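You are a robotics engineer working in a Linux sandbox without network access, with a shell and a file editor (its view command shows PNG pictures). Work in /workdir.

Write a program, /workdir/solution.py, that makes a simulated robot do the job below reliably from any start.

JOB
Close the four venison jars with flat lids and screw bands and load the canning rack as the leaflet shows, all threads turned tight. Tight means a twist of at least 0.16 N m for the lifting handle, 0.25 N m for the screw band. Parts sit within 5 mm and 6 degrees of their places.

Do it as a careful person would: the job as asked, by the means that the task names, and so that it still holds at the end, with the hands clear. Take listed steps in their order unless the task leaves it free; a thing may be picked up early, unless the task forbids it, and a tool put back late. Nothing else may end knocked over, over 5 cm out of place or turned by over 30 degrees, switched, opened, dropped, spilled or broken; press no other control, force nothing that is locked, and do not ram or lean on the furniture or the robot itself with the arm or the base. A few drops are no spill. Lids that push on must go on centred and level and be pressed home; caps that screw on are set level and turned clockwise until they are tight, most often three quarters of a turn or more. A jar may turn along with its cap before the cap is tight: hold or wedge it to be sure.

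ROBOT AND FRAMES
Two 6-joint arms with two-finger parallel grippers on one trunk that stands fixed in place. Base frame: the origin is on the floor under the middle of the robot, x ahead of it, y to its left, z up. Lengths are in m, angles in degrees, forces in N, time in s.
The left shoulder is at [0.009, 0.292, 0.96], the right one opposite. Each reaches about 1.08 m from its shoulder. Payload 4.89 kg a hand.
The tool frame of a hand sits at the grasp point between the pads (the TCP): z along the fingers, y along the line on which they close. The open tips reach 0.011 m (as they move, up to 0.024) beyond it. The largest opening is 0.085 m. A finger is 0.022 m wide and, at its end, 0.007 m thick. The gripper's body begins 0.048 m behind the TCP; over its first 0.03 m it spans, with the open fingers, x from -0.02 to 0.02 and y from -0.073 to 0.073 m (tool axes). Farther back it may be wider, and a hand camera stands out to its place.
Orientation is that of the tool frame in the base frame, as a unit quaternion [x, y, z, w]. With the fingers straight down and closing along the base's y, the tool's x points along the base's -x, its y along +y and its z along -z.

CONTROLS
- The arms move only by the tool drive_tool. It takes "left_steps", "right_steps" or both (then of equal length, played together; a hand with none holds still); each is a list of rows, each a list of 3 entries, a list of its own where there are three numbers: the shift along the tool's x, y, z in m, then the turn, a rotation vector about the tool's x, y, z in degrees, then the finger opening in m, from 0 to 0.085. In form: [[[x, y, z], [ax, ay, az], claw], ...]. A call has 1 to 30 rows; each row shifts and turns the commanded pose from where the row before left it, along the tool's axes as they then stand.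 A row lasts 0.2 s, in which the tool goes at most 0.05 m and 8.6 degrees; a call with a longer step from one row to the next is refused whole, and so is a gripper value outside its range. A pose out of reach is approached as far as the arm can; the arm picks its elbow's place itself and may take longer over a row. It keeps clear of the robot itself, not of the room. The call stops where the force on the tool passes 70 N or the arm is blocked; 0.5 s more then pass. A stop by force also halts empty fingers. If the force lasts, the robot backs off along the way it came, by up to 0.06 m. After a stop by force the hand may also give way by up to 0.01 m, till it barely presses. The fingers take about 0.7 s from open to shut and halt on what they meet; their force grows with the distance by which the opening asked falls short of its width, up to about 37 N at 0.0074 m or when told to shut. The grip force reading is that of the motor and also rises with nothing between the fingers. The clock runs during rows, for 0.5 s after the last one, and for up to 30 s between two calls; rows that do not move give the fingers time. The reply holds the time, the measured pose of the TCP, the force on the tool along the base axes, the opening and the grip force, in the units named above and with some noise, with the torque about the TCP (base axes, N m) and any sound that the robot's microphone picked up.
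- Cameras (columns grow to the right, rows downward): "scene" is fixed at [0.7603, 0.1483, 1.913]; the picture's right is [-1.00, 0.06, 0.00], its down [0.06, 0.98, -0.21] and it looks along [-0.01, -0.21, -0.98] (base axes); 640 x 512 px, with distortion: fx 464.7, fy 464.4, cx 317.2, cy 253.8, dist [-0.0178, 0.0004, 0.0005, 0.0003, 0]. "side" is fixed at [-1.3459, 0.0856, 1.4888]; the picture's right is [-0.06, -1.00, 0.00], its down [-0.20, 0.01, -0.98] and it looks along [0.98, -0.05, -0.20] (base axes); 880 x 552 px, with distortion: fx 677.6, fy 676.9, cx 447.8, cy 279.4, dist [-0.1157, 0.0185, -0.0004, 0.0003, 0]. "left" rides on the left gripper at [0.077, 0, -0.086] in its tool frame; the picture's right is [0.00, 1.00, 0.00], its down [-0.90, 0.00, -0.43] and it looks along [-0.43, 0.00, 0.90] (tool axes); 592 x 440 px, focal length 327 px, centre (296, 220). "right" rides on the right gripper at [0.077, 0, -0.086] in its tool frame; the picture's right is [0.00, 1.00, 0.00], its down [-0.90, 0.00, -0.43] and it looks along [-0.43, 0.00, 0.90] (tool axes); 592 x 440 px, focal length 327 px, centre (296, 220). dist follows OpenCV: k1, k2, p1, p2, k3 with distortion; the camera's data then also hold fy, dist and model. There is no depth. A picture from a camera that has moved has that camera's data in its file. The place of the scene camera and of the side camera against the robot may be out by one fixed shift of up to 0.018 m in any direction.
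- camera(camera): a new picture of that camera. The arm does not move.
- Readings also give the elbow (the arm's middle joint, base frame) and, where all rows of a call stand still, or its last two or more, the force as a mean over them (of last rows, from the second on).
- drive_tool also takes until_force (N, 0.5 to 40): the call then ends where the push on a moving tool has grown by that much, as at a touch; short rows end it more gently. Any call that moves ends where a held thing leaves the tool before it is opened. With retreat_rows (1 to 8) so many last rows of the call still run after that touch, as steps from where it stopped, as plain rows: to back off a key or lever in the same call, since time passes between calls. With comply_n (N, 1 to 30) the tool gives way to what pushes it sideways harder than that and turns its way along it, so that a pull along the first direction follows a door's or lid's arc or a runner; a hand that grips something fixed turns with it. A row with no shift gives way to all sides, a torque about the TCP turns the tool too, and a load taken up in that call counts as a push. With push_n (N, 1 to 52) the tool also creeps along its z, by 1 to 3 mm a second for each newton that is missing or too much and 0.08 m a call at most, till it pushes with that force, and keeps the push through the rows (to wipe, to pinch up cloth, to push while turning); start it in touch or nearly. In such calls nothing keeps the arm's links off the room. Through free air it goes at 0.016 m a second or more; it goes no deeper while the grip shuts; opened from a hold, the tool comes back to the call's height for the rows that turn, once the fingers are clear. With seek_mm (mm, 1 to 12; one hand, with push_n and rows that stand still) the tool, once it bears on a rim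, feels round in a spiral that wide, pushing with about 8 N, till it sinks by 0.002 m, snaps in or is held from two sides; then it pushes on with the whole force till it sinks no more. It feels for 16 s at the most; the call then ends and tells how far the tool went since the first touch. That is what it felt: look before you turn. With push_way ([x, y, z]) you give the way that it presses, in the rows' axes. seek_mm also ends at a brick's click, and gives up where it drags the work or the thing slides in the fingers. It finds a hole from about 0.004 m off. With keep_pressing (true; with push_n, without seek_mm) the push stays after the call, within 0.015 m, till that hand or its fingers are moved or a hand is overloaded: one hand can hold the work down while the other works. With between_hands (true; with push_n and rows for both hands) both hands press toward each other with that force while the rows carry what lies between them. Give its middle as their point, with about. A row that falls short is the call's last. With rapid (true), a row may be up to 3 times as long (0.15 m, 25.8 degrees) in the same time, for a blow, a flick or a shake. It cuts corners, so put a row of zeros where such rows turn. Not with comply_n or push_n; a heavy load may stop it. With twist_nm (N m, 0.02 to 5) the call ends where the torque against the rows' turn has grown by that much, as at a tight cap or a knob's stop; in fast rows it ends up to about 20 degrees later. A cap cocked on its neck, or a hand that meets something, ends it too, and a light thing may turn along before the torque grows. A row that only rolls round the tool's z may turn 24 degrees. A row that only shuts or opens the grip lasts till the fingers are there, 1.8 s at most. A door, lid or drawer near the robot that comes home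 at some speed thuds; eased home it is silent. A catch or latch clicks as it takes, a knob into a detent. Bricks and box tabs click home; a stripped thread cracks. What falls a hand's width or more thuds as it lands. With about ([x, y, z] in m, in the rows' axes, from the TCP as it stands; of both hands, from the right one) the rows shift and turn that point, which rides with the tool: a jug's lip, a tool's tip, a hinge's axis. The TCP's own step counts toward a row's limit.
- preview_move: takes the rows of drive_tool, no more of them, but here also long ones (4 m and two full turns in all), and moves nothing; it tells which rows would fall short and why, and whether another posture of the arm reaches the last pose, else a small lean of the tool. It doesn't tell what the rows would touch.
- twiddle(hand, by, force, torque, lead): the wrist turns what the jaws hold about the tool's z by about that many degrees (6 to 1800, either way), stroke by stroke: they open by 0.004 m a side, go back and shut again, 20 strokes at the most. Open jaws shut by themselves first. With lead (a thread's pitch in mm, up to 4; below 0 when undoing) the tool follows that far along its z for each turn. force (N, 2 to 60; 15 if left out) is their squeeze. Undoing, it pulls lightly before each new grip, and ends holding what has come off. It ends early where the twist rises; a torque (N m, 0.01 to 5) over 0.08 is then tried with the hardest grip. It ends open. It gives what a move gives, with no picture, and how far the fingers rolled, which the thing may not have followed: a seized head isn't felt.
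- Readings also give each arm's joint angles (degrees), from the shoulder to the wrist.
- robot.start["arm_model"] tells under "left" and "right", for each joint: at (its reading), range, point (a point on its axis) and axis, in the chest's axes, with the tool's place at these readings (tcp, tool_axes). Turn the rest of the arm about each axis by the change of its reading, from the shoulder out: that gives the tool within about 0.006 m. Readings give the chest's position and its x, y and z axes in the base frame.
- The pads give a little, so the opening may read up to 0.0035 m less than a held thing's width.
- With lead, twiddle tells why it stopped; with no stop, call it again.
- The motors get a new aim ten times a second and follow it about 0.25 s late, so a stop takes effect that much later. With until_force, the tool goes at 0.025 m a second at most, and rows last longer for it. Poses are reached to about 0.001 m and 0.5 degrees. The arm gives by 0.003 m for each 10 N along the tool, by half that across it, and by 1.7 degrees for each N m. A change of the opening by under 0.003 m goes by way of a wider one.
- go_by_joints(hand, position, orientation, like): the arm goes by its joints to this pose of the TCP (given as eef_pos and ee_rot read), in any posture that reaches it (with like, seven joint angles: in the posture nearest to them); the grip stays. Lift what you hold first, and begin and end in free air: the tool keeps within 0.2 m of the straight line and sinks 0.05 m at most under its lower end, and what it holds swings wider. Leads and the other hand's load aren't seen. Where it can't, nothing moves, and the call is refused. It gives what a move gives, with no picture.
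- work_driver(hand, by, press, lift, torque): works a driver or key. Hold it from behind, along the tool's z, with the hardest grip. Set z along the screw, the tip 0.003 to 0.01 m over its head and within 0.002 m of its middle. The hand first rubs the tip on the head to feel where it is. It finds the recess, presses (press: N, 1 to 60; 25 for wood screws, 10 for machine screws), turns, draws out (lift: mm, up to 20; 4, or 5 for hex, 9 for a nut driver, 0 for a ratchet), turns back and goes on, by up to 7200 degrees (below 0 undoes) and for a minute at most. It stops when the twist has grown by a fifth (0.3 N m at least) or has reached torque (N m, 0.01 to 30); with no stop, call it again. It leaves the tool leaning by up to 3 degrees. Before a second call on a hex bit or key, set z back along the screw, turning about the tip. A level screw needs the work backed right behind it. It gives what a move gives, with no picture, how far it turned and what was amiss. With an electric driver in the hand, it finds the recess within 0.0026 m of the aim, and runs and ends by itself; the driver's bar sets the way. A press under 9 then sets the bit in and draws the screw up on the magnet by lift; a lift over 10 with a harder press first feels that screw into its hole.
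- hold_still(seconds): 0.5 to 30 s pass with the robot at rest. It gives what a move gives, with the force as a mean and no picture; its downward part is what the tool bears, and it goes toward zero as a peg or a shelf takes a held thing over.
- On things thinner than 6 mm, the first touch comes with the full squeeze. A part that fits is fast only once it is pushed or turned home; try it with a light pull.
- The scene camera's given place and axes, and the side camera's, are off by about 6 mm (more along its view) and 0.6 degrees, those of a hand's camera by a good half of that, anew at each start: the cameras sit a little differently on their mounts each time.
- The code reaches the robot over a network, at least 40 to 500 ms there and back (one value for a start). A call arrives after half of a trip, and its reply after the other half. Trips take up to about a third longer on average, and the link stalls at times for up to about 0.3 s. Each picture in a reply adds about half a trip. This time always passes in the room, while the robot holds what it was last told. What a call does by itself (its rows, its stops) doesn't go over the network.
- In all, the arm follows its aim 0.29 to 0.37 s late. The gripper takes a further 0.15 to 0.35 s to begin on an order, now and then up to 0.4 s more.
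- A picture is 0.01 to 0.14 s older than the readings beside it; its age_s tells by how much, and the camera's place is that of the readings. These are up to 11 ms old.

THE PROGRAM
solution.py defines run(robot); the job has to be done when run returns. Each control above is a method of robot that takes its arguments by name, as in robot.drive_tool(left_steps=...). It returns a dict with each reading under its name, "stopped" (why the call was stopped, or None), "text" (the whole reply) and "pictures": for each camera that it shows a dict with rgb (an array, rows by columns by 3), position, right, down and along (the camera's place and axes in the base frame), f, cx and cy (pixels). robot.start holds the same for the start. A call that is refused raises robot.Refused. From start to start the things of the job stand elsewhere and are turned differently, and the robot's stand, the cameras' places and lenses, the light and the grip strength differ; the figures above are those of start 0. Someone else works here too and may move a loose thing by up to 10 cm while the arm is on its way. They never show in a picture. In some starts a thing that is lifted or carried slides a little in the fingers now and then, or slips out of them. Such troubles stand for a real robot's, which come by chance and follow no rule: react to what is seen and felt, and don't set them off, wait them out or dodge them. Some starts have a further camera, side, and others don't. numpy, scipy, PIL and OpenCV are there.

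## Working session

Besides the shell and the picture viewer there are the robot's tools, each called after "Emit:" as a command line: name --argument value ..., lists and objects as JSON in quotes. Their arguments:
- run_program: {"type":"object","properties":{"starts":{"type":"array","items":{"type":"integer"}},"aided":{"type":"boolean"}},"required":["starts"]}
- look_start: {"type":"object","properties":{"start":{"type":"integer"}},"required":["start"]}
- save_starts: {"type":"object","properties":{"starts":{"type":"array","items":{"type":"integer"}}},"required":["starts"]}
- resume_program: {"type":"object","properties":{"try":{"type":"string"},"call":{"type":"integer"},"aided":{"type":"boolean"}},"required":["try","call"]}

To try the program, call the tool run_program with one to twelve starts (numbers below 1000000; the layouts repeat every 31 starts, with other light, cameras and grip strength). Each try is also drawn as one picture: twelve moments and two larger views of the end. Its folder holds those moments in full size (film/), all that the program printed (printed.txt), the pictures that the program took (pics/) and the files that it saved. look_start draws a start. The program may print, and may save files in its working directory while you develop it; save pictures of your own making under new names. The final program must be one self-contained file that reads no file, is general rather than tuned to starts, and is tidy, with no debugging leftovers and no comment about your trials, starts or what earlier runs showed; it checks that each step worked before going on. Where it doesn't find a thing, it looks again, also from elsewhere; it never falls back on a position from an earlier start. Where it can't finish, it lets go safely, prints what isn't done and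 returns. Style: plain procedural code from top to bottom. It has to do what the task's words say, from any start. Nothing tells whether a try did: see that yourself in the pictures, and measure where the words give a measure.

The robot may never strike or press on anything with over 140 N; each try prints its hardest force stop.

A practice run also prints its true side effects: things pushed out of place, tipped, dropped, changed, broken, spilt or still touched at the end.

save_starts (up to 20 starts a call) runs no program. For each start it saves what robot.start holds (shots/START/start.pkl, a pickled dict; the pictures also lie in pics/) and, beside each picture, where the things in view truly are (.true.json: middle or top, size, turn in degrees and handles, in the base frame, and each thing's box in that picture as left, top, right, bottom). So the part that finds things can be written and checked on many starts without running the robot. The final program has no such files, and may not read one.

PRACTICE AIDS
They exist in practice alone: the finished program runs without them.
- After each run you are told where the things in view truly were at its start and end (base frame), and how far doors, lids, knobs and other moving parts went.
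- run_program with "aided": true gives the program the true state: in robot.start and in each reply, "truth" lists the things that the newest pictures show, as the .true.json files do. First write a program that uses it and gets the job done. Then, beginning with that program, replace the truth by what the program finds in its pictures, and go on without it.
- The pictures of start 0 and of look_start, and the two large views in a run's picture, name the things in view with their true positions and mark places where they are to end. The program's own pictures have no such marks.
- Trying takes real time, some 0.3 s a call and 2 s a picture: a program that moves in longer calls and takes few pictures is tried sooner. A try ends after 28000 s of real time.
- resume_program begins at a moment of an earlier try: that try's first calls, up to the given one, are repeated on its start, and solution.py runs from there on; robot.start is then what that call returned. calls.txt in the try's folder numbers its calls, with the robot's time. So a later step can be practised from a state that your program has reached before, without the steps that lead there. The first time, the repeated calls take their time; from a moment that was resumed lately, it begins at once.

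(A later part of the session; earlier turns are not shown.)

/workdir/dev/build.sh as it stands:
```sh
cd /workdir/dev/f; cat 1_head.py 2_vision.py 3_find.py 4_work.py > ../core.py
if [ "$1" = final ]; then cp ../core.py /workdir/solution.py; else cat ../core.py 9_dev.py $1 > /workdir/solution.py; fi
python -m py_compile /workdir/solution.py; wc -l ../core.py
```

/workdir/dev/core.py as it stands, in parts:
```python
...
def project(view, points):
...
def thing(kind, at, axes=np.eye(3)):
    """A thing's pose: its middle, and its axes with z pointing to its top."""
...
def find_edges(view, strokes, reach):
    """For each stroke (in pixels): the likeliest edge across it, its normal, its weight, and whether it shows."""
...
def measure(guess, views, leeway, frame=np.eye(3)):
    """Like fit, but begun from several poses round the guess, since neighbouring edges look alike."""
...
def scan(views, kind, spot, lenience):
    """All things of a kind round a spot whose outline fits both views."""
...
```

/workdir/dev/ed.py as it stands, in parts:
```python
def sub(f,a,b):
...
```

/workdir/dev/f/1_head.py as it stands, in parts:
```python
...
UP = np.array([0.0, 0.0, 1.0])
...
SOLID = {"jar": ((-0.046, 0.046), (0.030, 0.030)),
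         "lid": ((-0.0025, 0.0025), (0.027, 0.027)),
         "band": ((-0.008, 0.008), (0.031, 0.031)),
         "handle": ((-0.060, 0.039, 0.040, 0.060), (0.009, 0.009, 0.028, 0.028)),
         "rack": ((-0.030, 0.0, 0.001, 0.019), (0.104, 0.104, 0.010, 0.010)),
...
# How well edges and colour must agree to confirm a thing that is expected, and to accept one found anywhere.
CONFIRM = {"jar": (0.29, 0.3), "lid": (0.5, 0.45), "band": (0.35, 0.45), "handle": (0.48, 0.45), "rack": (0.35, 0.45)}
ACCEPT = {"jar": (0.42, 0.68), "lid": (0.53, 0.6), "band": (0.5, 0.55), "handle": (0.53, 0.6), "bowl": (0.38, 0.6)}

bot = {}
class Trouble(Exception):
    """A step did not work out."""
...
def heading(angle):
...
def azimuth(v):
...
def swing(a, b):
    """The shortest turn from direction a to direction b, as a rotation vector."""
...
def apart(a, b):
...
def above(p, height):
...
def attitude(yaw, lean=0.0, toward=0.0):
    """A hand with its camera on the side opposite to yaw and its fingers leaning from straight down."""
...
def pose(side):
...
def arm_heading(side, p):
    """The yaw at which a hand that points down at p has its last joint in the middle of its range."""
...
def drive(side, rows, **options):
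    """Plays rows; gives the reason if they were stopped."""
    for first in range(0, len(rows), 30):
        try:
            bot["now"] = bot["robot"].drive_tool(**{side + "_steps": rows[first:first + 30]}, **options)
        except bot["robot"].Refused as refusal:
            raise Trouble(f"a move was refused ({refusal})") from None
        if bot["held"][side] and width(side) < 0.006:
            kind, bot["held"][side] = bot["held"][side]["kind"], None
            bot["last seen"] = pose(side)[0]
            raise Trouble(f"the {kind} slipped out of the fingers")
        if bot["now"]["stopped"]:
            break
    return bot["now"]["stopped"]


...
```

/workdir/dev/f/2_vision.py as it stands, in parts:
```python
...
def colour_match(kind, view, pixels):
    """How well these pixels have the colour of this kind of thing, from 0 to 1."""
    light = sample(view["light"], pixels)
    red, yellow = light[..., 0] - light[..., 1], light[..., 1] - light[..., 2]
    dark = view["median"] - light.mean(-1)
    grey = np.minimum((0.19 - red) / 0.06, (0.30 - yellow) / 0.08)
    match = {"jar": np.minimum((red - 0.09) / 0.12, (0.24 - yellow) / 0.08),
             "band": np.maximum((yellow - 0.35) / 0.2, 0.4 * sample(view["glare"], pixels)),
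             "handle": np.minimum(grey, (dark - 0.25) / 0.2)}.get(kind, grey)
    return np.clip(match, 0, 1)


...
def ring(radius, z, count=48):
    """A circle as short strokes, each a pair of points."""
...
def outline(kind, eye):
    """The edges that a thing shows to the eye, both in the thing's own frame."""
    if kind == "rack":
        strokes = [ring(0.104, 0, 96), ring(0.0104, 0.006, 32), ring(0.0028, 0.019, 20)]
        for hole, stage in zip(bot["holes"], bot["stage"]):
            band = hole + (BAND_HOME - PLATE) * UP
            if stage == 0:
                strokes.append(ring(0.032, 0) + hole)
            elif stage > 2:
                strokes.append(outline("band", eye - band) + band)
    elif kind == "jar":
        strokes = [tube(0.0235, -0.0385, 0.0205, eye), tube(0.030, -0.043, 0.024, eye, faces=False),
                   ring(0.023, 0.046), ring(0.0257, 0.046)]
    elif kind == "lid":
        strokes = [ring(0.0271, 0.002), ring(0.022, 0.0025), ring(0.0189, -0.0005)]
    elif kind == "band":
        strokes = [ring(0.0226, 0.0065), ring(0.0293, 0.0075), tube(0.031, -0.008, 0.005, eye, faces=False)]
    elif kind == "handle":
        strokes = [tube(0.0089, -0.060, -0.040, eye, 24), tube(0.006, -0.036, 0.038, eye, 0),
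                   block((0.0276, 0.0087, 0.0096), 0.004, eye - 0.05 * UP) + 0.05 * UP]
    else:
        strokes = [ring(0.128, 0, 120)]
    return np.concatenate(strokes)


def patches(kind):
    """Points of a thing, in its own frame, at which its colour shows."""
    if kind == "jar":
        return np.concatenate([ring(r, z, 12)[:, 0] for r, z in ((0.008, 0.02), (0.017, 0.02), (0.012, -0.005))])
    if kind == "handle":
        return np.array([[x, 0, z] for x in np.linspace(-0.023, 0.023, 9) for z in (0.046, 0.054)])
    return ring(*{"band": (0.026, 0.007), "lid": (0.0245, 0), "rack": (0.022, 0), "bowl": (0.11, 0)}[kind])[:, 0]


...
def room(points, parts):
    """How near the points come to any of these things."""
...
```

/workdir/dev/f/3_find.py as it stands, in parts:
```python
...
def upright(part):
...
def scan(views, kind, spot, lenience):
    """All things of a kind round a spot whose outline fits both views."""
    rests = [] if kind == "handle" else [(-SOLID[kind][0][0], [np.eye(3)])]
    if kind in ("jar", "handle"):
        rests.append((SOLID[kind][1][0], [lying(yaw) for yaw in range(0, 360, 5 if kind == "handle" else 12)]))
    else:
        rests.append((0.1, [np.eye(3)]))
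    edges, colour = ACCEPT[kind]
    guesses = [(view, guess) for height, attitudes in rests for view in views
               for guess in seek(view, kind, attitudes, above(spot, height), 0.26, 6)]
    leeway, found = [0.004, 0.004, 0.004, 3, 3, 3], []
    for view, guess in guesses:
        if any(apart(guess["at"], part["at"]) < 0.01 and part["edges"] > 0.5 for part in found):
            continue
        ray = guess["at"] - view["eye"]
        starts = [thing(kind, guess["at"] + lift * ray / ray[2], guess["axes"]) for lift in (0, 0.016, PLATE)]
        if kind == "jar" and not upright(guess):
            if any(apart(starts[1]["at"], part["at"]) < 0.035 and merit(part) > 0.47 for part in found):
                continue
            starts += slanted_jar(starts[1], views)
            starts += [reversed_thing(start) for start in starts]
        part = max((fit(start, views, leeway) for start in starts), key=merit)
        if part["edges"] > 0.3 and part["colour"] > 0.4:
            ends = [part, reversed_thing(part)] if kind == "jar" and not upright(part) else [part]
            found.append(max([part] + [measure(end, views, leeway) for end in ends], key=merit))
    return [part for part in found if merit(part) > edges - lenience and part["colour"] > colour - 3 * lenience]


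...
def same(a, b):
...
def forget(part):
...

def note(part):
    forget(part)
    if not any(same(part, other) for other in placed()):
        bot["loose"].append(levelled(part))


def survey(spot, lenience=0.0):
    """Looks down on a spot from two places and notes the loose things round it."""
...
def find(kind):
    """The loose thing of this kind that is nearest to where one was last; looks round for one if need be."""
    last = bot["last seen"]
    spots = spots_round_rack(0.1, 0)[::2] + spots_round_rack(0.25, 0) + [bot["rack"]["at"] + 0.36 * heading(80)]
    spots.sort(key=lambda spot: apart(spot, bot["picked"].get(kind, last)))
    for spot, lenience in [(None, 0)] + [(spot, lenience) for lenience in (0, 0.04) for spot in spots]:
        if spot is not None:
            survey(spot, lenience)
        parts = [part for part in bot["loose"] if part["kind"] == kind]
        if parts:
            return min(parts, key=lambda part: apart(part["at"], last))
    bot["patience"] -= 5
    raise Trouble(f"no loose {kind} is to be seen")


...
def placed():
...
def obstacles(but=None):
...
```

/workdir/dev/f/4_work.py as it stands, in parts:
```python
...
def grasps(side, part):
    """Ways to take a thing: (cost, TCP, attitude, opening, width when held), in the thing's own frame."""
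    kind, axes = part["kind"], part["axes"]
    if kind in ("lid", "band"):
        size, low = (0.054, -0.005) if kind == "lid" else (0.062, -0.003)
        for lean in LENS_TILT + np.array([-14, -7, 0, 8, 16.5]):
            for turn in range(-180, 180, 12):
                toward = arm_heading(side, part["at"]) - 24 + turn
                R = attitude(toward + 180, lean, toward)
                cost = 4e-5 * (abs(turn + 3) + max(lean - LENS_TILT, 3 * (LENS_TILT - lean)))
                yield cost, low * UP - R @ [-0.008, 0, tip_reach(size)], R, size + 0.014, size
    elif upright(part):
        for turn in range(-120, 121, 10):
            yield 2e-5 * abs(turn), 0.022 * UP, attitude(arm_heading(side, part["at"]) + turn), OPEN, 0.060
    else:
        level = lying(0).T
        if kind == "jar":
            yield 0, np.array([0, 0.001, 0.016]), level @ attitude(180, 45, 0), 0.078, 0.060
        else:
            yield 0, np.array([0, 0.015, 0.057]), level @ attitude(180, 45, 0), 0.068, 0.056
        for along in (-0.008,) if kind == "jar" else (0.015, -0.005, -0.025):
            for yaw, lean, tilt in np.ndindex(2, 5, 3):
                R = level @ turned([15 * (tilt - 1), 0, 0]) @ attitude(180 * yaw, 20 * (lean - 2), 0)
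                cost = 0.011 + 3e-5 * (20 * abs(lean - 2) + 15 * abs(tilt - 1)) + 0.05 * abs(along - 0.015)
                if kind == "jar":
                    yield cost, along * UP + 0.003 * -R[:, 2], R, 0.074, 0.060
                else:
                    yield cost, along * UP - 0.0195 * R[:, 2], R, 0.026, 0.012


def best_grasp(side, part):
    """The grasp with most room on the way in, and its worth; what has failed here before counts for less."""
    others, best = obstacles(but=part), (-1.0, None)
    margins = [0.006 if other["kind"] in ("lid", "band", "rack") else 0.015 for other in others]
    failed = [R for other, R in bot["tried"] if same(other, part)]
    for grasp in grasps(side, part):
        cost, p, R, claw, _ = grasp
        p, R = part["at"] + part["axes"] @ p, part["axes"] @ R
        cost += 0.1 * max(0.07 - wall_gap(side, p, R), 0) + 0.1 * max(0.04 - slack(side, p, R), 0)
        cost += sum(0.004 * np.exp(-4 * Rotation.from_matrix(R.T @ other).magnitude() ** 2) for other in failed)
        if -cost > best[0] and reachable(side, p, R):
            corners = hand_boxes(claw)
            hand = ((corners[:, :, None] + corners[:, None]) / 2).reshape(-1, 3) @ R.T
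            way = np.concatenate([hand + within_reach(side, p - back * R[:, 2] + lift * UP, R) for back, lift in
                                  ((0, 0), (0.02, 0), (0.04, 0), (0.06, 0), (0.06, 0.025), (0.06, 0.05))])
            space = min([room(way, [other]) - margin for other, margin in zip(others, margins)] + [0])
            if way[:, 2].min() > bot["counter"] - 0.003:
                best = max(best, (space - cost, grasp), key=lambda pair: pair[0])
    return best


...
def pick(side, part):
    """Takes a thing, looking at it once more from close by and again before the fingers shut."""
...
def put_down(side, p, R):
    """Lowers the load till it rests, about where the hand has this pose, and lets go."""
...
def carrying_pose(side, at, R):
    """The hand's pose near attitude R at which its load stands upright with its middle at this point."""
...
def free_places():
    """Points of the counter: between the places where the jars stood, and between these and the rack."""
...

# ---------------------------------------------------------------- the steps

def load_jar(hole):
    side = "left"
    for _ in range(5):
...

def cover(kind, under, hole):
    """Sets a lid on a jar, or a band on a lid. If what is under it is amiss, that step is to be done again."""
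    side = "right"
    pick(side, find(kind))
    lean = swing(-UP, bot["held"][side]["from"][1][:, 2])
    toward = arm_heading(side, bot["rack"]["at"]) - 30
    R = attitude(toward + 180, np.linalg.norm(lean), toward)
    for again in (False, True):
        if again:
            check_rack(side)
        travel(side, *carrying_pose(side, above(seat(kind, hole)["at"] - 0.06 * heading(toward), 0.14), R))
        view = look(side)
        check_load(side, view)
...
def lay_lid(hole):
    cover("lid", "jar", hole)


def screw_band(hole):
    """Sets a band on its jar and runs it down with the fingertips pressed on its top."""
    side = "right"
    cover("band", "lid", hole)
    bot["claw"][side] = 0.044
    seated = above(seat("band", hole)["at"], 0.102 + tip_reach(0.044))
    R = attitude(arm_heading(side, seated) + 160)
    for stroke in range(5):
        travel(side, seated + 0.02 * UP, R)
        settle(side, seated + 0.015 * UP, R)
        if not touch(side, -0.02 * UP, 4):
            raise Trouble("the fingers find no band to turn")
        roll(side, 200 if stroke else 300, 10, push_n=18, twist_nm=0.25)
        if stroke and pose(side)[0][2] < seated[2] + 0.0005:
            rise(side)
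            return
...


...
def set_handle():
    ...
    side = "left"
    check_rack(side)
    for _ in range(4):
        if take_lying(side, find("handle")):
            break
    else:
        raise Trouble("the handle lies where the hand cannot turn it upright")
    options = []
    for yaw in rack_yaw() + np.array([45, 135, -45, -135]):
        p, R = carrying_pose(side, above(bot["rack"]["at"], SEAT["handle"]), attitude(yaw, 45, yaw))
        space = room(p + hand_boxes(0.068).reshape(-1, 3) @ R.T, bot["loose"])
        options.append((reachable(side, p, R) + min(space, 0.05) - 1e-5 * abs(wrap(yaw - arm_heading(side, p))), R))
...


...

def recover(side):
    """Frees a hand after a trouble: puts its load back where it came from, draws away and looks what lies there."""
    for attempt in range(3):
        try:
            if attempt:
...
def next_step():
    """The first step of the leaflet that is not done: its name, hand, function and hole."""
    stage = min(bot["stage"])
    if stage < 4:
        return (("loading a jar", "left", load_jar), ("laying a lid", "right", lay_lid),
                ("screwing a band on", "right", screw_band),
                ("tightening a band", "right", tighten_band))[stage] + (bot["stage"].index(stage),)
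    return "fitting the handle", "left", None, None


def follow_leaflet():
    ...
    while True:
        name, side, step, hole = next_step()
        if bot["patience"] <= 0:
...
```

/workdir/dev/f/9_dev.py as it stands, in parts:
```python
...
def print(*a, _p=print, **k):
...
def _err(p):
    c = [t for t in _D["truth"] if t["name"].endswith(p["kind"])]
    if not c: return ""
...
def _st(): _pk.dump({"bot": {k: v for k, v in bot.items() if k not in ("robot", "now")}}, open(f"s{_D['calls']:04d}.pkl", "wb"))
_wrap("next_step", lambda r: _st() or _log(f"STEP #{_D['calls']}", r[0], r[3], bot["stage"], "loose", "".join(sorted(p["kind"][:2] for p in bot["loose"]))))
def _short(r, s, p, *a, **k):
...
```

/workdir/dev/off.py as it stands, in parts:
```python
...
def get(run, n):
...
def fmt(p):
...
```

View /workdir/dev/a.png

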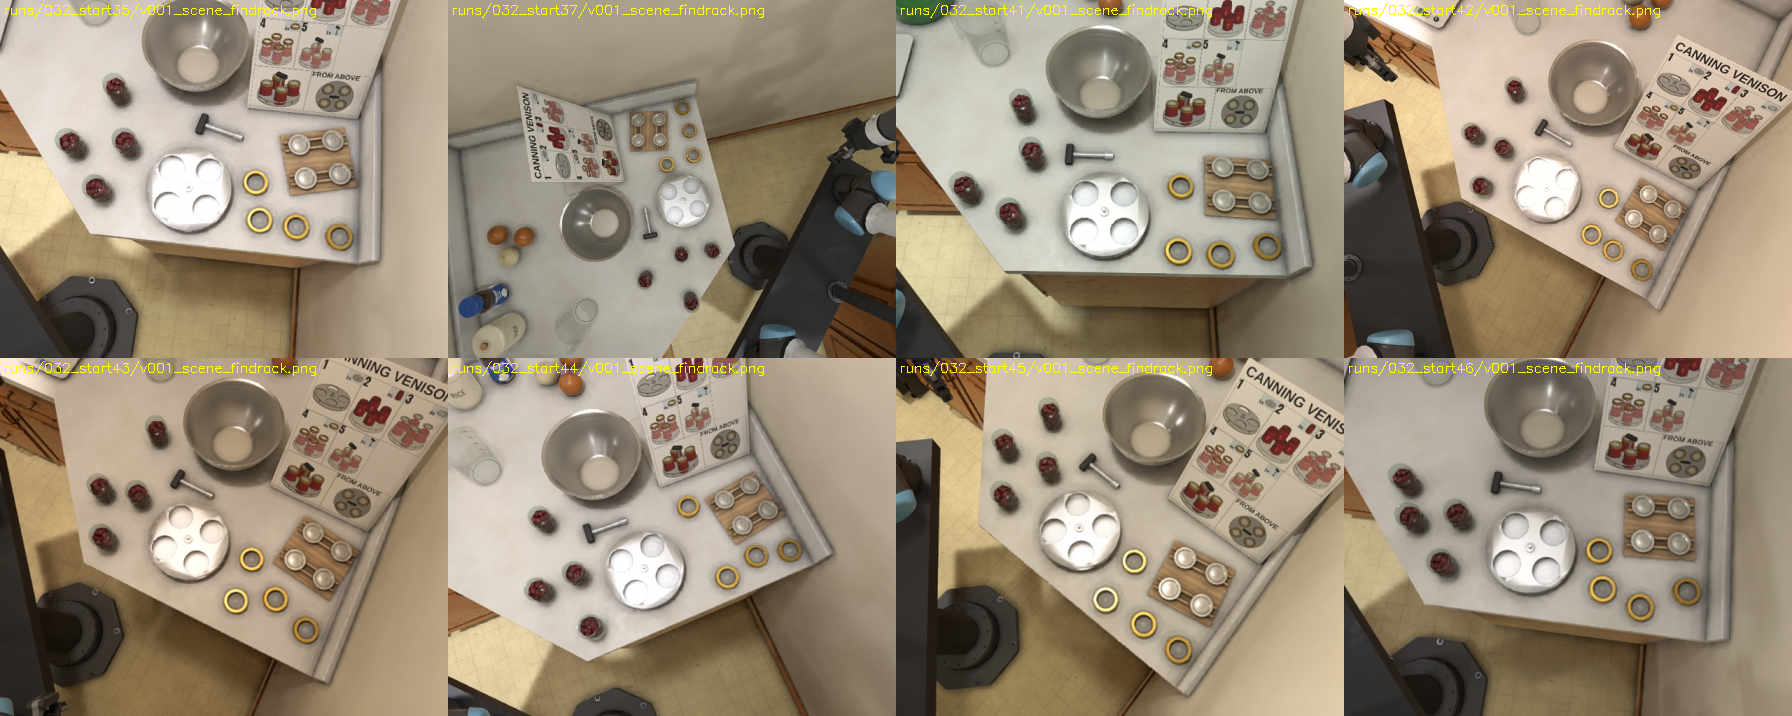

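```bash
cd /workdir; export PYTHONPATH=$PYTHONPATH:/workdir/dev; cp -r dev/f dev/f_032; python - <<'E'
from ed import sub
sub('1_head.py','''         "lid": ((-0.0025, 0.0025), (0.027, 0.027)),
''','''         "lid": ((-0.0025, 0.0025), (0.027, 0.027)),
         "upturned lid": ((-0.0025, 0.0025), (0.027, 0.027)),
''')
sub('1_head.py','''CONFIRM = {"jar": (0.29, 0.3), "lid": (0.5, 0.45), "band": (0.35, 0.45), "handle": (0.48, 0.45), "rack": (0.35, 0.45)}
ACCEPT = {"jar": (0.42, 0.68), "lid": (0.53, 0.6), "band": (0.5, 0.55), "handle": (0.53, 0.6), "bowl": (0.38, 0.6)}
''','''CONFIRM = {"jar": (0.29, 0.3), "lid": (0.5, 0.45), "upturned lid": (0.4, 0.45), "band": (0.35, 0.45),
           "handle": (0.48, 0.45), "rack": (0.35, 0.45)}
ACCEPT = {"jar": (0.42, 0.68), "lid": (0.53, 0.6), "upturned lid": (0.55, 0.8), "band": (0.5, 0.55),
          "handle": (0.53, 0.6), "bowl": (0.38, 0.6)}
''')
sub('1_head.py','''    """Plays rows; gives the reason if they were stopped."""
''','''    """Plays rows; gives the reason if they were stopped."""
    bot["busy"] = side
''')
sub('2_vision.py','''             "band": np.maximum(''','''             "upturned lid": np.minimum((red - 0.2) / 0.1, (0.8 * red - yellow) / 0.1),
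             "band": np.maximum(''')
sub('2_vision.py','''    elif kind == "band":
        strokes = [ring(0.0226''','''    elif kind == "upturned lid":
        strokes = [ring(0.0265, 0.002), ring(0.0223, 0.001), ring(0.019, 0.002)]
    elif kind == "band":
        strokes = [ring(0.0226''')
sub('2_vision.py','''    return ring(*{"band": (0.026, 0.007), "lid": (0.0245, 0), "rack": (0.022, 0), "bowl": (0.11, 0)}[kind])[:, 0]''',
'''    return ring(*{"band": (0.026, 0.007), "rack": (0.022, 0), "bowl": (0.11, 0)}.get(kind, (0.0245, 0)))[:, 0]''')
sub('3_find.py','''    leeway, found = [0.004, 0.004, 0.004, 3, 3, 3], []
''','''    leeway, found = [0.004, 0.004, 0.004] + ([10, 10, 0] if kind.endswith(("lid", "band")) else [3, 3, 3]), []
''')
sub('3_find.py','''if part["kind"] == kind]
        if parts:''','''if part["kind"].endswith(kind)]
        if parts:''')
sub('4_work.py','''    if kind in ("lid", "band"):
        size, low = (0.054, -0.005) if kind == "lid" else (0.062, -0.003)
''','''    if kind == "upturned lid" and side == "left":
        for turn in range(-30, 31, 10):
            toward = arm_heading(side, part["at"]) - 85 + turn
            R = attitude(toward + 180, 63, toward)
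            yield 4e-5 * abs(turn), 0.003 * heading(toward) - 0.002 * UP - R @ [-0.011, 0, 0.02], R, 0.068, 0.054
    elif kind.endswith(("lid", "band")):
        size, low = (0.062, -0.003) if kind == "band" else (0.054, -0.005)
''')
sub('4_work.py','''                yield cost, low * UP''','''                cost += 0.04 * abs(axes[2] @ R[:, 1])
                yield cost, low * UP''')
sub('4_work.py','''    margins = [0.006 if other["kind"] in ("lid", "band", "rack") else 0.015 for other in others]''',
'''    margins = [0.015 if other["kind"] in ("jar", "handle", "bowl") else 0.006 for other in others]''')
sub('4_work.py','''

# ---------------------------------------------------------------- the steps
''','''

def turn_over(lid):
    """Lays an upturned lid on a free place; the other hand then stands it on its edge, leaning past upright."""
    pick("right", lid)
    lean = np.linalg.norm(swing(-UP, pose("right")[1][:, 2]))
    place = max(free_places(), key=lambda place: min(room(above(place, 0.01)[None], obstacles()), 0.09)
                - 0.1 * apart(place, bot["shoulder"]["right"]))
    toward = arm_heading("right", place) - 30
    put_down("right", *carrying_pose("right", above(place, 0.003), attitude(toward + 180, lean, toward)))
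    survey(bot["last seen"])
    pick("left", find("upturned lid"))
    p, R = bot["held"]["left"]["from"]
    put_down("left", p + 0.01 * UP, attitude(azimuth(R[:, 2]), 47, azimuth(R[:, 2])))
    survey(bot["last seen"])


# ---------------------------------------------------------------- the steps
''')
sub('4_work.py','''def cover(kind, under, hole):
    """Sets a lid on a jar, or a band on a lid. If what is under it is amiss, that step is to be done again."""
    side = "right"
    pick(side, find(kind))
''','''def cover(part, under, hole):
    """Sets a lid on a jar, or a band on a lid. If what is under it is amiss, that step is to be done again."""
    side, kind = "right", part["kind"]
    pick(side, part)
''')
sub('4_work.py','''    cover("lid", "jar", hole)
''','''    for _ in range(4):
        lid = find("lid")
        if lid["kind"] == "lid":
            break
        turn_over(lid)
    else:
        raise Trouble("a lid does not stay right side up")
    cover(lid, "jar", hole)
''')
sub('4_work.py','''    cover("band", "lid", hole)''','''    cover(find("band"), "lid", hole)''')
sub('4_work.py','''its name, hand, function and hole."""
    stage = min(bot["stage"])
    if stage < 4:
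        return (("loading a jar", "left", load_jar), ("laying a lid", "right", lay_lid),
                ("screwing a band on", "right", screw_band),
                ("tightening a band", "right", tighten_band))[stage] + (bot["stage"].index(stage),)
    return "fitting the handle", "left", None, None
''','''its name, function and hole."""
    stage = min(bot["stage"])
    if stage < 4:
        return (("loading a jar", load_jar), ("laying a lid", lay_lid), ("screwing a band on", screw_band),
                ("tightening a band", tighten_band))[stage] + (bot["stage"].index(stage),)
    return "fitting the handle", None, None
''')
sub('4_work.py','''        name, side, step, hole = next_step()''','''        name, step, hole = next_step()''')
sub('4_work.py','''            recover(side)


def run''','''            recover(bot["busy"])


def run''')
sub('9_dev.py','r[0], r[3], bot["stage"]','r[0], r[2], bot["stage"]')
sub('9_dev.py','t["name"].endswith(p["kind"])','t["name"].endswith(p["kind"].split()[-1])')
E
bash dev/build.sh; cat dev/g/neg.py | head -40; cat dev/g/marg.py | head -40
```

```text
1245 ../core.py
from off import *
import collections
D=collections.defaultdict(list)
for f in sorted(glob.glob('/workdir/runs/028*/v*_*.pkl')):
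    tag=f.split('_')[-1][:-4]
    if tag not in('cover','loadjar','pick'): continue
    if tag=='pick' and hash(f)%4: continue
    v=get(f,f); B=C.bot
    if tag=='pick':
        # beside the hand: empty counter
        continue
    for side in C.SIDES:
        if B['held'][side]: v=C.masked(v,map(C.body,C.load(side)))
    st=min(B['stage']); hole=B['stage'].index(st)
    for h in range(4):
        if h==hole and not B['held']['right']: continue
        kind={0:'jar',1:'lid',2:'band'}.get(B['stage'][h])
        if not kind: continue
        if h!=hole and kind!='jar': continue
        p=C.seat(kind,h)
        r=C.measure(p,[v],[0.004,0.004,0.001,0,0,0])
        D[kind].append((round(r['edges'],2),round(r['colour'],2),f[14:32]))
for k,x in D.items():
    print(k,len(x),'by e',sorted(x)[-5:],'by c',sorted(x,key=lambda a:a[1])[-4:])
import sys,glob,re,collections,numpy as np
D=collections.defaultdict(list)
for r in sys.argv[1:]:
  for d in sorted(glob.glob(f'/workdir/runs/{r}*')):
    last=''
    for l in open(d+'/log.txt'):
        m=re.search(r'look (v\d+)_(\w+)',l)
        if m: last=m.group(2); n=m.group(1)
        m=re.search(r'(again|scan) (\w+) .* e ([\d.]+) c ([\d.]+)',l)
        if m: D[(m.group(1),m.group(2),last)].append((float(m.group(3)),float(m.group(4)),d.split('/')[-1],n))
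for k,v in sorted(D.items()):
    e=sorted(v,key=lambda x:x[0]); c=sorted(v,key=lambda x:x[1])
    print(k,len(v),'e',[x[0] for x in e[:4]],'med',e[len(e)//2][0],e[0][2:],'| c',[x[1] for x in c[:4]],'med',c[len(c)//2][1],c[0][2:])
```

```bash
cd /workdir; export PYTHONPATH=$PYTHONPATH:/workdir/dev; cat > dev/g/up.py <<'E'
import glob,sys,time
from off import *
part=int(sys.argv[1]); k=0
for d in sorted(glob.glob('/workdir/runs/032*'))+sorted(glob.glob('/workdir/runs/029*'))[:4]:
    F=sorted(glob.glob(d+'/v*_survey.pkl')); P=list(zip(F[::2],F[1::2]))
    P=P[:6]+P[6:][::max(1,len(P[6:])//8)]
    for a,b in P:
        k+=1
        if k%2!=part: continue
        va=get(0,a); vb=get(0,b)
        e=(va['eye']+vb['eye'])/2; z=va['axes'][:,2]; spot=e+z*(C.bot['counter']-e[2])/z[2]
        out=[]; t0=time.time()
        for kind in ('upturned lid','lid','band'):
            for p in C.scan([va,vb],kind,spot,0.06):
                T=[t for t in va['truth']+vb['truth'] if t['name'].endswith(kind.split()[-1]) and np.linalg.norm(t['centre']-p['at'])<0.012 and (t['tilt']>90)==(kind[0]=='u')]
                tilt=np.degrees(np.arccos(p['axes'][2,2]))
                if not T: out.append('PHANTOM '+fmt(p))
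                elif kind[0]=='u' or abs(tilt-T[0]['tilt'])>3.5: out.append(f"ok {fmt(p)} true {T[0]['tilt']} err {((p['at']-T[0]['centre'])*1000).round(1)}")
        for o in out: print(d[-11:],a.split('/')[-1][:4],o,flush=True)
E
(OMP_NUM_THREADS=1 timeout 560 python dev/g/up.py 0 > /tmp/u0.txt & OMP_NUM_THREADS=1 timeout 560 python dev/g/up.py 1 > /tmp/u1.txt; wait); sort /tmp/u0.txt /tmp/u1.txt | cut -c1-170
```

```text
029_start23 v017 ok band [ 0.6774 -0.2518  0.9223] az -4 tilt 24.9 e 0.53 c 1.00 true 0 err [-0.6 -0.8  0.3]
029_start27 v017 ok band [ 0.808  -0.2473  0.9191] az 142 tilt 3.8 e 0.53 c 0.88 true 0 err [-0.  -1.3 -2.9]
029_start27 v023 PHANTOM lid [0.4417 0.2163 0.9335] az -1 tilt 15.6 e 0.48 c 0.87
029_start27 v023 PHANTOM lid [0.4562 0.3123 0.9163] az 28 tilt 13.8 e 0.50 c 0.83
032_start35 v025 PHANTOM lid [0.6775 0.3085 0.9183] az -111 tilt 3.9 e 0.51 c 0.84
032_start35 v163 ok lid [0.7306 0.0018 1.0109] az -167 tilt 3.6 e 0.64 c 1.00 true 0 err [ 0.6 -0.2 -0.1]
032_start35 v191 ok lid [ 0.6698 -0.064   1.0124] az 50 tilt 11.4 e 0.56 c 1.00 true 0 err [0.8 1.  1.4]
032_start37 v034 PHANTOM lid [0.6451 0.3462 0.9173] az -157 tilt 2.4 e 0.49 c 0.85
032_start37 v254 PHANTOM lid [ 0.6608 -0.0522  0.9568] az -167 tilt 1.2 e 0.47 c 1.00
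032_start41 v023 PHANTOM lid [0.4416 0.3695 0.917 ] az -21 tilt 16.6 e 0.47 c 0.93
032_start41 v023 PHANTOM lid [0.4422 0.3686 0.915 ] az -35 tilt 22.9 e 0.47 c 0.93
032_start41 v025 PHANTOM lid [0.4372 0.3674 0.9167] az -54 tilt 12.8 e 0.48 c 0.75
032_start41 v025 PHANTOM lid [0.6038 0.3301 0.9166] az -65 tilt 5.0 e 0.49 c 0.76
032_start42 v019 ok band [ 0.8176 -0.0338  0.9213] az -110 tilt 3.7 e 0.67 c 0.79 true 0 err [-0.4 -0.8 -0.7]
032_start42 v100 ok band [ 0.7338 -0.1235  0.9208] az -25 tilt 22.3 e 0.50 c 1.00 true 0 err [-0.2  0.5 -1.2]
032_start42 v100 ok band [ 0.7824 -0.1875  0.9198] az -22 tilt 29.3 e 0.46 c 1.00 true 0 err [ 0.4 -0.5 -2.2]
032_start42 v164 ok band [ 0.7338 -0.1236  0.9199] az -19 tilt 20.2 e 0.50 c 1.00 true 0 err [-0.2  0.4 -2.1]
032_start42 v164 ok band [ 0.7814 -0.1872  0.9217] az -18 tilt 31.3 e 0.46 c 1.00 true 0 err [-0.6 -0.2 -0.3]
032_start42 v324 PHANTOM lid [0.7026 0.0634 0.9238] az 139 tilt 27.3 e 0.47 c 0.98
032_start43 v023 PHANTOM lid [0.4588 0.0634 0.9202] az 143 tilt 7.2 e 0.51 c 0.90
032_start43 v102 ok lid [ 0.6566 -0.0731  1.0113] az 141 tilt 4.3 e 0.65 c 1.00 true 0 err [ 0.6 -0.1  0.3]
032_start43 v111 ok band [ 0.7974 -0.2205  0.9215] az -101 tilt 3.9 e 0.68 c 0.95 true 0 err [ 0.4 -0.5 -0.5]
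032_start44 v017 ok band [ 0.7961 -0.2043  0.9191] az 1 tilt 24.2 e 0.52 c 1.00 true 0 err [ 0.1 -0.3 -2.9]
032_start44 v025 PHANTOM lid [0.55   0.2087 1.0269] az 130 tilt 15.6 e 0.48 c 0.87
032_start44 v039 PHANTOM lid [0.649  0.3576 0.9343] az -146 tilt 23.8 e 0.49 c 0.86
032_start44 v066 ok band [ 0.8452 -0.2834  0.9181] az 101 tilt 4.2 e 0.53 c 1.00 true 0 err [ 0.2 -0.4 -3.9]
032_start44 v107 ok band [ 0.7775 -0.191   0.9194] az -91 tilt 3.5 e 0.69 c 0.89 true 0 err [ 0.5 -0.  -2.6]
032_start45 v015 PHANTOM lid [0.4279 0.2522 0.9158] az -100 tilt 8.3 e 0.48 c 0.89
032_start45 v019 ok band [0.7384 0.0587 0.9223] az -88 tilt 4.2 e 0.67 c 0.70 true 0 err [ 0.4 -0.3  0.3]
032_start45 v127 ok upturned lid [ 0.8809 -0.0083  0.9204] az -162 tilt 1.6 e 0.56 c 1.00 true 180 err [-0.1 -0.3 -1.6]
032_start45 v153 PHANTOM lid [0.5571 0.161  1.031 ] az 67 tilt 9.6 e 0.49 c 0.95
032_start45 v153 ok upturned lid [ 0.8811 -0.0087  0.9209] az 164 tilt 1.2 e 0.51 c 1.00 true 180 err [ 0.1 -0.7 -1.1]
032_start45 v257 ok upturned lid [ 0.881  -0.008   0.9202] az -146 tilt 2.2 e 0.55 c 1.00 true 180 err [-0.  -0.  -1.8]
032_start46 v070 ok band [ 0.73   -0.242   0.9225] az -122 tilt 19.6 e 0.54 c 1.00 true 0 err [0.  0.  0.5]
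```

```bash
cd /workdir; export PYTHONPATH=$PYTHONPATH:/workdir/dev; cat > dev/g/up2.py <<'E'
from off import *
V=[]
for run,n in (('032_start35',97),('032_start37',75),('032_start42',67),('032_start45',85)):
    va=get(run,n); vb=get(run,n+1); t=[t for t in vb['truth'] if t['name'].endswith('lid') and t['tilt']>90][0]
    p=C.measure(C.thing('upturned lid',t['centre']),[va,vb],[0.004,0.004,0.004,10,10,0]); print(fmt(p),t['tilt'],(p['at']-t['centre'])*1000)
    V.append((va,vb,p,t))
    print('  scan',[fmt(q) for q in C.scan([va,vb],'upturned lid',p['at']+[0.02,0.02,0],0.15)])
    for r in np.arange(0.0175,0.029,0.0005):
        w=[C.find_edges(v,C.project(v,p['at']+C.ring(r,0.002)@p['axes'].T),0.6)[2].mean() for v in (va,vb)]
        print(f"{r*1000:.1f}:{np.mean(w):.2f}",end=' ')
    print()
E
python dev/g/up2.py
```

```text
upturned lid [ 0.8622 -0.1872  0.9211] az 63 tilt 12.6 e 0.58 c 1.00 170 [ 0.2104 -0.161   0.1191]
  scan ['upturned lid [ 0.8623 -0.1872  0.9206] az 64 tilt 11.8 e 0.58 c 1.00']
17.5:0.02 18.0:0.10 18.5:0.33 19.0:0.59 19.5:0.64 20.0:0.45 20.5:0.24 21.0:0.11 21.5:0.08 22.0:0.18 22.5:0.34 23.0:0.43 23.5:0.34 24.0:0.19 24.5:0.16 25.0:0.25 25.5:0.41 26.0:0.55 26.5:0.54 27.0:0.38 27.5:0.23 28.0:0.13 28.5:0.08 
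upturned lid [ 0.8753 -0.2315  0.9166] az 118 tilt 0.8 e 0.64 c 1.00 180 [0.3139 0.5154 0.5892]
  scan ['upturned lid [ 0.8753 -0.2314  0.9168] az 119 tilt 0.9 e 0.64 c 1.00']
17.5:0.05 18.0:0.20 18.5:0.50 19.0:0.70 19.5:0.54 20.0:0.24 20.5:0.06 21.0:0.10 21.5:0.28 22.0:0.46 22.5:0.51 23.0:0.32 23.5:0.12 24.0:0.03 24.5:0.01 25.0:0.06 25.5:0.21 26.0:0.47 26.5:0.63 27.0:0.51 27.5:0.29 28.0:0.15 28.5:0.08 
upturned lid [ 0.8307 -0.2196  0.9277] az -91 tilt 18.2 e 0.65 c 0.99 162 [-0.2569  0.4122  2.7495]
  scan ['upturned lid [ 0.8308 -0.2195  0.9281] az -90 tilt 19.0 e 0.65 c 0.99']
17.5:0.04 18.0:0.22 18.5:0.56 19.0:0.73 19.5:0.51 20.0:0.24 20.5:0.25 21.0:0.30 21.5:0.31 22.0:0.44 22.5:0.59 23.0:0.55 23.5:0.35 24.0:0.22 24.5:0.29 25.0:0.45 25.5:0.52 26.0:0.49 26.5:0.45 27.0:0.39 27.5:0.32 28.0:0.22 28.5:0.14 
upturned lid [ 0.8803 -0.008   0.9223] az 178 tilt 1.9 e 0.58 c 1.00 180 [-0.6616 -0.0023  0.3176]
  scan ['upturned lid [ 0.8804 -0.008   0.9223] az 164 tilt 1.9 e 0.58 c 1.00', 'upturned lid [0.947  0.2639 0.9166] az -136 tilt 11.1 e 0.41 c 0.45']
17.5:0.05 18.0:0.19 18.5:0.46 19.0:0.65 19.5:0.57 20.0:0.33 20.5:0.14 21.0:0.08 21.5:0.10 22.0:0.20 22.5:0.39 23.0:0.49 23.5:0.31 24.0:0.10 24.5:0.04 25.0:0.12 25.5:0.34 26.0:0.57 26.5:0.59 27.0:0.39 27.5:0.22 28.0:0.18 28.5:0.17 
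```

```bash
cd /workdir; export PYTHONPATH=$PYTHONPATH:/workdir/dev; python - <<'E'
from ed import sub
sub('1_head.py','"upturned lid": (0.55, 0.8)','"upturned lid": (0.47, 0.8)')
sub('2_vision.py','ring(0.0265, 0.002), ring(0.0223, 0.001), ring(0.019, 0.002)','ring(0.0263, 0.002), ring(0.0227, 0.002), ring(0.0191, 0.002)')
sub('3_find.py','''([10, 10, 0] if kind.endswith(("lid", "band")) else [3, 3, 3])''','''([10, 10, 0] if kind.endswith("lid") else [3, 3, 3])''')
sub('3_find.py','''def note(part):
    forget(part)
    if not any(same(part, other) for other in placed()):
''','''def note(part):
    """Keeps a thing as a loose one, unless it is in its place or is a jar's bottom that looks like a lid."""
    forget(part)
    under_jar = any(other["kind"] == "jar" and apart(part["at"], other["at"]) < 0.02 for other in bot["loose"])
    if not under_jar and not any(same(part, other) for other in placed()):
''')
E
bash dev/build.sh; cat dev/mkr.py; for s in 35 37 42 45; do grep -n "STEP\|FAULT\|PRINT" runs/032_start$s/log.txt | grep -A3 -B2 "FAULT lid" | tail -7 | cut -c1-140; echo; done
```

```text
1247 ../core.py
"""mkr.py state.pkl experiment.py : dev build + embedded state + experiment(robot)"""
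import sys,pickle,base64,subprocess
st=pickle.load(open(sys.argv[1],'rb'))['bot']
subprocess.run(['bash','/workdir/dev/build.sh'])
s=open('/workdir/solution.py').read()
s+=f'''
import base64 as _b
_ST={base64.b64encode(pickle.dumps(st))!r}
def run(robot):
    bot.update(_pk.loads(_b.b64decode(_ST))); bot.update(robot=_R(robot), now=robot.start); _D["calls"]=0
    if "left_eef_pos" not in robot.start: bot["now"]=robot.hold_still(seconds=0.5)
    experiment(robot)
'''+open(sys.argv[2]).read()
open('/workdir/solution.py','w').write(s)
--
298:[1048.5 1771] PRINT While laying a lid: the fingers did not close on the lid.
306:[1060.4 1867] STEP #445 laying a lid 3 [2, 2, 2, 1] loose bababababohali
314:[1123.6 1893] FAULT lid 0.092 [ 0.8355 -0.2135  0.9924]
315:[1127.5 1895] PRINT While laying a lid: the lid slipped out of the fingers.
321:[1144.2 2019] STEP #473 laying a lid 3 [2, 2, 2, 1] loose bababababoha
450:[1759.9 3401] PRINT While laying a lid: no loose lid is to be seen.

194:[707.5 1242] PRINT While laying a lid: the lid slipped out of the fingers.
204:[717.2 1330] STEP #287 laying a lid 1 [2, 1, 1, 1] loose bababababohalilili
221:[795.1 1419] STEP #317 laying a lid 2 [2, 2, 1, 1] loose bababababohalili
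229:[819.4 1439] FAULT lid 0.086 [ 0.9265 -0.1927  1.0085]
230:[823.3 1442] PRINT While laying a lid: the lid slipped out of the fingers.
238:[831.5 1535] STEP #339 laying a lid 2 [2, 2, 1, 1] loose bababababohali
254:[906.7 1616] STEP #366 laying a lid 3 [2, 2, 2, 1] loose bababababoha

154:[604.6 1084] PRINT While laying a lid: the lid slipped out of the fingers.
165:[615.0 1223] STEP #264 laying a lid 1 [2, 1, 1, 1] loose bababababohajalilili
182:[695.9 1313] STEP #295 laying a lid 2 [2, 2, 1, 1] loose bababababohajalili
190:[724.9 1342] FAULT lid 0.086 [ 0.9048 -0.1743  1.0089]
191:[729.1 1344] PRINT While laying a lid: the lid slipped out of the fingers.
198:[738.1 1444] STEP #320 laying a lid 2 [2, 2, 1, 1] loose bababababohajali
215:[825.7 1532] STEP #354 laying a lid 3 [2, 2, 2, 1] loose bababababohaja

235:[805.3 1592] PRINT While laying a lid: the lid slipped out of the fingers.
243:[814.7 1665] STEP #337 laying a lid 2 [2, 2, 1, 1] loose bababababohalili
259:[895.0 1753] STEP #369 laying a lid 3 [2, 2, 2, 1] loose bababababohali
267:[916.6 1772] FAULT lid 0.062 [0.9309 0.008  0.96  ]
268:[921.0 1774] PRINT While laying a lid: the lid slipped out of the fingers.
274:[930.7 1903] STEP #389 laying a lid 3 [2, 2, 2, 1] loose bababababoha
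396:[1564.7 3432] PRINT While laying a lid: no loose lid is to be seen.
```

```bash
cd /workdir; cat > dev/g/x_lid.py <<'E'
def experiment(robot):
    bot["patience"] = 8
    survey(bot["last seen"])
    while min(bot["stage"]) < 2 and bot["patience"] > 0:
        name, step, hole = next_step()
        try:
            step(hole); bot["stage"][hole] += 1
        except Trouble as trouble:
            print(f"While {name}: {trouble}."); bot["patience"] -= 1; recover(bot["busy"])
E
python dev/mkr.py runs/032_start45/s0389.pkl dev/g/x_lid.py
```

```text
1247 ../core.py
```

Emit:
resume_program --try "032_start45" --call 389 --aided true

```text
start 45: the program ran to its end; ended at 1385 s after 134 calls; force stops 0; side effects: none; picture: runs/033_start45/film.png
truly, at the start (base frame, m): canning rack middle [0.609, 0.156, 0.938], turned -46.0 degrees; venison jar middle [0.429, 0.255, 0.96], turned -52.0 degrees; flat lid middle [0.865, 0.052, 0.932], turned -34.0 degrees; venison jar middle [0.545, 0.323, 0.96], turned -2.0 degrees; flat lid middle [0.936, 0.004, 0.932], turned -34.0 degrees; venison jar middle [0.435, 0.402, 0.96], turned 121.0 degrees; flat lid middle [0.816, -0.02, 0.932], turned -34.0 degrees; venison jar middle [0.559, 0.484, 0.96], turned 159.0 degrees; flat lid middle [0.887, -0.069, 0.932], turned -34.0 degrees; lifting handle middle [0.681, 0.312, 0.923], turned 43.0 degrees; screw band middle [0.657, -0.028, 0.922], turned -44.0 degrees; screw band middle [0.742, -0.097, 0.922], turned 115.0 degrees; screw band middle [0.816, -0.165, 0.922], turned -32.0 degrees; screw band middle [0.738, 0.059, 0.922], turned -45.0 degrees; steel mixing bowl middle [0.827, 0.403, 0.976], turned -45.0 degrees
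truly, at the end (base frame, m): canning rack middle [0.609, 0.156, 0.938], turned -46.0 degrees; venison jar middle [0.607, 0.091, 0.966], turned -48.0 degrees; flat lid middle [0.607, 0.091, 1.011], turned -94.0 degrees; venison jar middle [0.674, 0.155, 0.966], turned -1.0 degrees; flat lid middle [0.902, -0.01, 0.922], turned -53.0 degrees; venison jar middle [0.61, 0.22, 0.966], turned 101.0 degrees; flat lid middle [0.674, 0.155, 1.011], turned -22.0 degrees; venison jar middle [0.545, 0.159, 0.966], turned 134.0 degrees; flat lid middle [0.609, 0.22, 1.011], turned -21.0 degrees; lifting handle middle [0.681, 0.312, 0.923], turned 43.0 degrees; screw band middle [0.657, -0.028, 0.922], turned -44.0 degrees; screw band middle [0.742, -0.097, 0.922], turned 115.0 degrees; screw band middle [0.816, -0.165, 0.922], turned -32.0 degrees; screw band middle [0.738, 0.059, 0.922], turned -45.0 degrees; ribbed draining board middle [0.9, -0.008, 0.922], turned -33.0 degrees; leaflet middle [1.036, 0.205, 1.09], turned -45.0 degrees
[976.4] While laying a lid: the upturned lid is not between the fingers.
[1029.9] While laying a lid: the upturned lid is not between the fingers.
[1086.5] While laying a lid: the upturned lid is not between the fingers.
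[1140.6] While laying a lid: the upturned lid is not between the fingers.
[1194.5] While laying a lid: the upturned lid is not between the fingers.
[1259.4] While laying a lid: the upturned lid is not between the fingers.
[1322.2] While laying a lid: the upturned lid is not between the fingers.
[1375.3] While laying a lid: the upturned lid is not between the fingers.
```

```bash
cd /workdir; grep -v "scan \(band\|jar\|bowl\|handle\)" runs/033_start45/log.txt | grep -v SHORT | cut -c1-170 | head -60; R=runs/033_start45; python dev/mm.py dev/a.png 3 1 $(ls $R/v*pick.png | head -6)
```

```text
[932.4 548] look v001_right_survey
[934.1 550] look v002_right_survey
[934.1 579]   scan upturned lid [ 0.8809 -0.0081  0.9213] az -133 tilt 1.2 e 0.58 c 1.00 err [-0.1 -0.1 -0.7] ttilt 180
[934.1 586] STEP #4 laying a lid 3 [2, 2, 2, 1] loose bababababohaup
[934.1 586]   grasp upturned lid -0.0004 gap 0.076 lean 25 to -18
[969.9 600] look v003_right_pick
[969.9 601]   again upturned lid -> upturned lid [ 0.8805 -0.0075  0.9211] az -180 tilt 0.0 e 0.75 c 1.00 err [-0.5  0.5 -0.9] ttilt 180 moved [-0.4  0.6 -0.2]
[976.4]   #10 touch<pick right {'until_force': 6} [0.8754, -0.0053, 0.9497] F [0.5, -0.1, 1.3] M [0.07, -0.03, 0.0] w 0.0684 row 11 (right hand): the force on the tool ch
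[976.4 605] look v004_right_pick
[976.4 605]   again upturned lid -> upturned lid [ 0.8816 -0.0073  0.9204] az -180 tilt 0.0 e 0.69 c 1.00 err [ 0.6  0.7 -1.6] ttilt 180 moved [ 1.1  0.1 -0.8]
[976.4 605] PRINT While laying a lid: the upturned lid is not between the fingers.
[984.1 610] look v005_right_survey
[985.8 611] look v006_right_survey
[985.8 640]   scan upturned lid [ 0.8812 -0.008   0.9216] az -127 tilt 2.0 e 0.60 c 1.00 err [ 0.2 -0.  -0.4] ttilt 180
[985.8 647] STEP #19 laying a lid 3 [2, 2, 2, 1] loose bababababohaup
[985.8 648]   grasp upturned lid -0.0027 gap 0.086 lean 42 to 6
[1022.4 664] look v007_right_pick
[1022.4 664]   again upturned lid -> upturned lid [ 0.881  -0.0077  0.9221] az -180 tilt 0.0 e 0.67 c 1.00 err [0.  0.3 0.1] ttilt 180 moved [-0.2  0.4  0.5]
[1029.9]   #25 touch<pick right {'until_force': 6} [0.8725, -0.0088, 0.9406] F [0.1, -0.1, 3.2] M [-0.12, -0.05, 0.01] w 0.0685 row 12 (right hand): the force on the tool
[1029.9 669] look v008_right_pick
[1029.9 670]   again upturned lid -> upturned lid [ 0.8908 -0.0015  0.9207] az -180 tilt 0.0 e 0.68 c 1.00 err [-0.2  0.5 -1.3] ttilt 180 moved [ 9.7  6.2 -1.4]
[1029.9 670] PRINT While laying a lid: the upturned lid is not between the fingers.
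[1038.0 675] look v009_right_survey
[1039.7 677] look v010_right_survey
[1039.7 706]   scan upturned lid [ 0.8884 -0.0073  0.9207] az -109 tilt 1.5 e 0.61 c 1.00 err [ 0.4 -0.3 -1.3] ttilt 180
[1039.7 713] STEP #34 laying a lid 3 [2, 2, 2, 1] loose bababababohaup
[1039.7 713]   grasp upturned lid -0.0041 gap 0.133 lean 42 to -42
[1076.7 737] look v011_right_pick
[1076.7 737]   again upturned lid -> upturned lid [ 0.8882 -0.0066  0.9218] az -180 tilt 0.0 e 0.69 c 1.00 err [ 0.2  0.4 -0.2] ttilt 180 moved [-0.2  0.7  1.1]
[1086.5]   #43 touch<pick right {'until_force': 6} [0.8743, 0.0055, 0.9497] F [0.2, 0.4, 0.8] M [-0.06, 0.02, 0.02] w 0.0682 row 11 (right hand): the force on the tool ch
[1086.5 744] look v012_right_pick
[1086.5 745]   again upturned lid -> upturned lid [ 0.8895 -0.008   0.9211] az -180 tilt 0.0 e 0.71 c 1.00 err [ 0.5  0.  -0.9] ttilt 180 moved [ 1.3 -1.3 -0.8]
[1086.5 745] PRINT While laying a lid: the upturned lid is not between the fingers.
[1095.1 751] look v013_right_survey
[1096.9 752] look v014_right_survey
[1096.9 787]   scan upturned lid [ 0.8892 -0.0085  0.9214] az -147 tilt 1.6 e 0.59 c 1.00 err [ 0.2 -0.5 -0.6] ttilt 180
[1096.9 796] STEP #52 laying a lid 3 [2, 2, 2, 1] loose bababababohaup
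[1096.9 797]   grasp upturned lid -0.0069 gap 0.081 lean 42 to 6
[1133.7 820] look v015_right_pick
[1133.7 820]   again upturned lid -> upturned lid [ 0.8889 -0.0083  0.9216] az -180 tilt 0.0 e 0.67 c 1.00 err [-0.1 -0.3 -0.4] ttilt 180 moved [-0.3  0.2  0.2]
[1140.6]   #58 touch<pick right {'until_force': 6} [0.8803, -0.0092, 0.9404] F [0.4, -0.3, 3.2] M [-0.17, -0.05, 0.05] w 0.0684 row 12 (right hand): the force on the tool
[1140.6 826] look v016_right_pick
[1140.6 826]   again upturned lid -> upturned lid [ 0.898  -0.0022  0.9205] az -180 tilt 0.0 e 0.69 c 1.00 err [ 0.  -0.2 -1.5] ttilt 180 moved [ 9.1  6.1 -1.1]
[1140.6 826] PRINT While laying a lid: the upturned lid is not between the fingers.
[1149.1 833] look v017_right_survey
[1150.8 835] look v018_right_survey
[1150.8 862]   scan upturned lid [ 0.895  -0.0077  0.922 ] az -169 tilt 1.1 e 0.59 c 1.00 err [-0.  -0.7 -0. ] ttilt 180
[1150.8 869] STEP #67 laying a lid 3 [2, 2, 2, 1] loose bababababohaup
[1150.8 869]   grasp upturned lid -0.0088 gap 0.099 lean 34 to -30
[1187.0 887] look v019_right_pick
[1187.0 887]   again upturned lid -> upturned lid [ 0.8953 -0.0072  0.9211] az -180 tilt 0.0 e 0.75 c 1.00 err [ 0.3 -0.2 -0.9] ttilt 180 moved [ 0.3  0.5 -0.9]
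[1194.5]   #74 touch<pick right {'until_force': 6} [0.8849, -0.0011, 0.9489] F [0.3, 0.0, 0.1] M [0.06, -0.04, -0.02] w 0.0696 row 11 (right hand): the force on the tool 
[1194.5 894] look v020_right_pick
[1194.5 894]   again upturned lid -> upturned lid [ 0.8961 -0.0072  0.9208] az -180 tilt 0.0 e 0.73 c 1.00 err [ 0.1 -0.2 -1.2] ttilt 180 moved [ 0.8  0.  -0.3]
[1194.5 894] PRINT While laying a lid: the upturned lid is not between the fingers.
[1202.6 898] look v021_right_survey
[1204.4 900] look v022_right_survey
[1204.4 930]   scan upturned lid [ 0.8966 -0.0075  0.9209] az -136 tilt 1.7 e 0.59 c 1.00 err [ 0.6 -0.5 -1.1] ttilt 180
[1204.4 939] STEP #83 laying a lid 3 [2, 2, 2, 1] loose bababababohaup
[1204.4 939]   grasp upturned lid -0.0109 gap 0.026 lean 42 to 30
```

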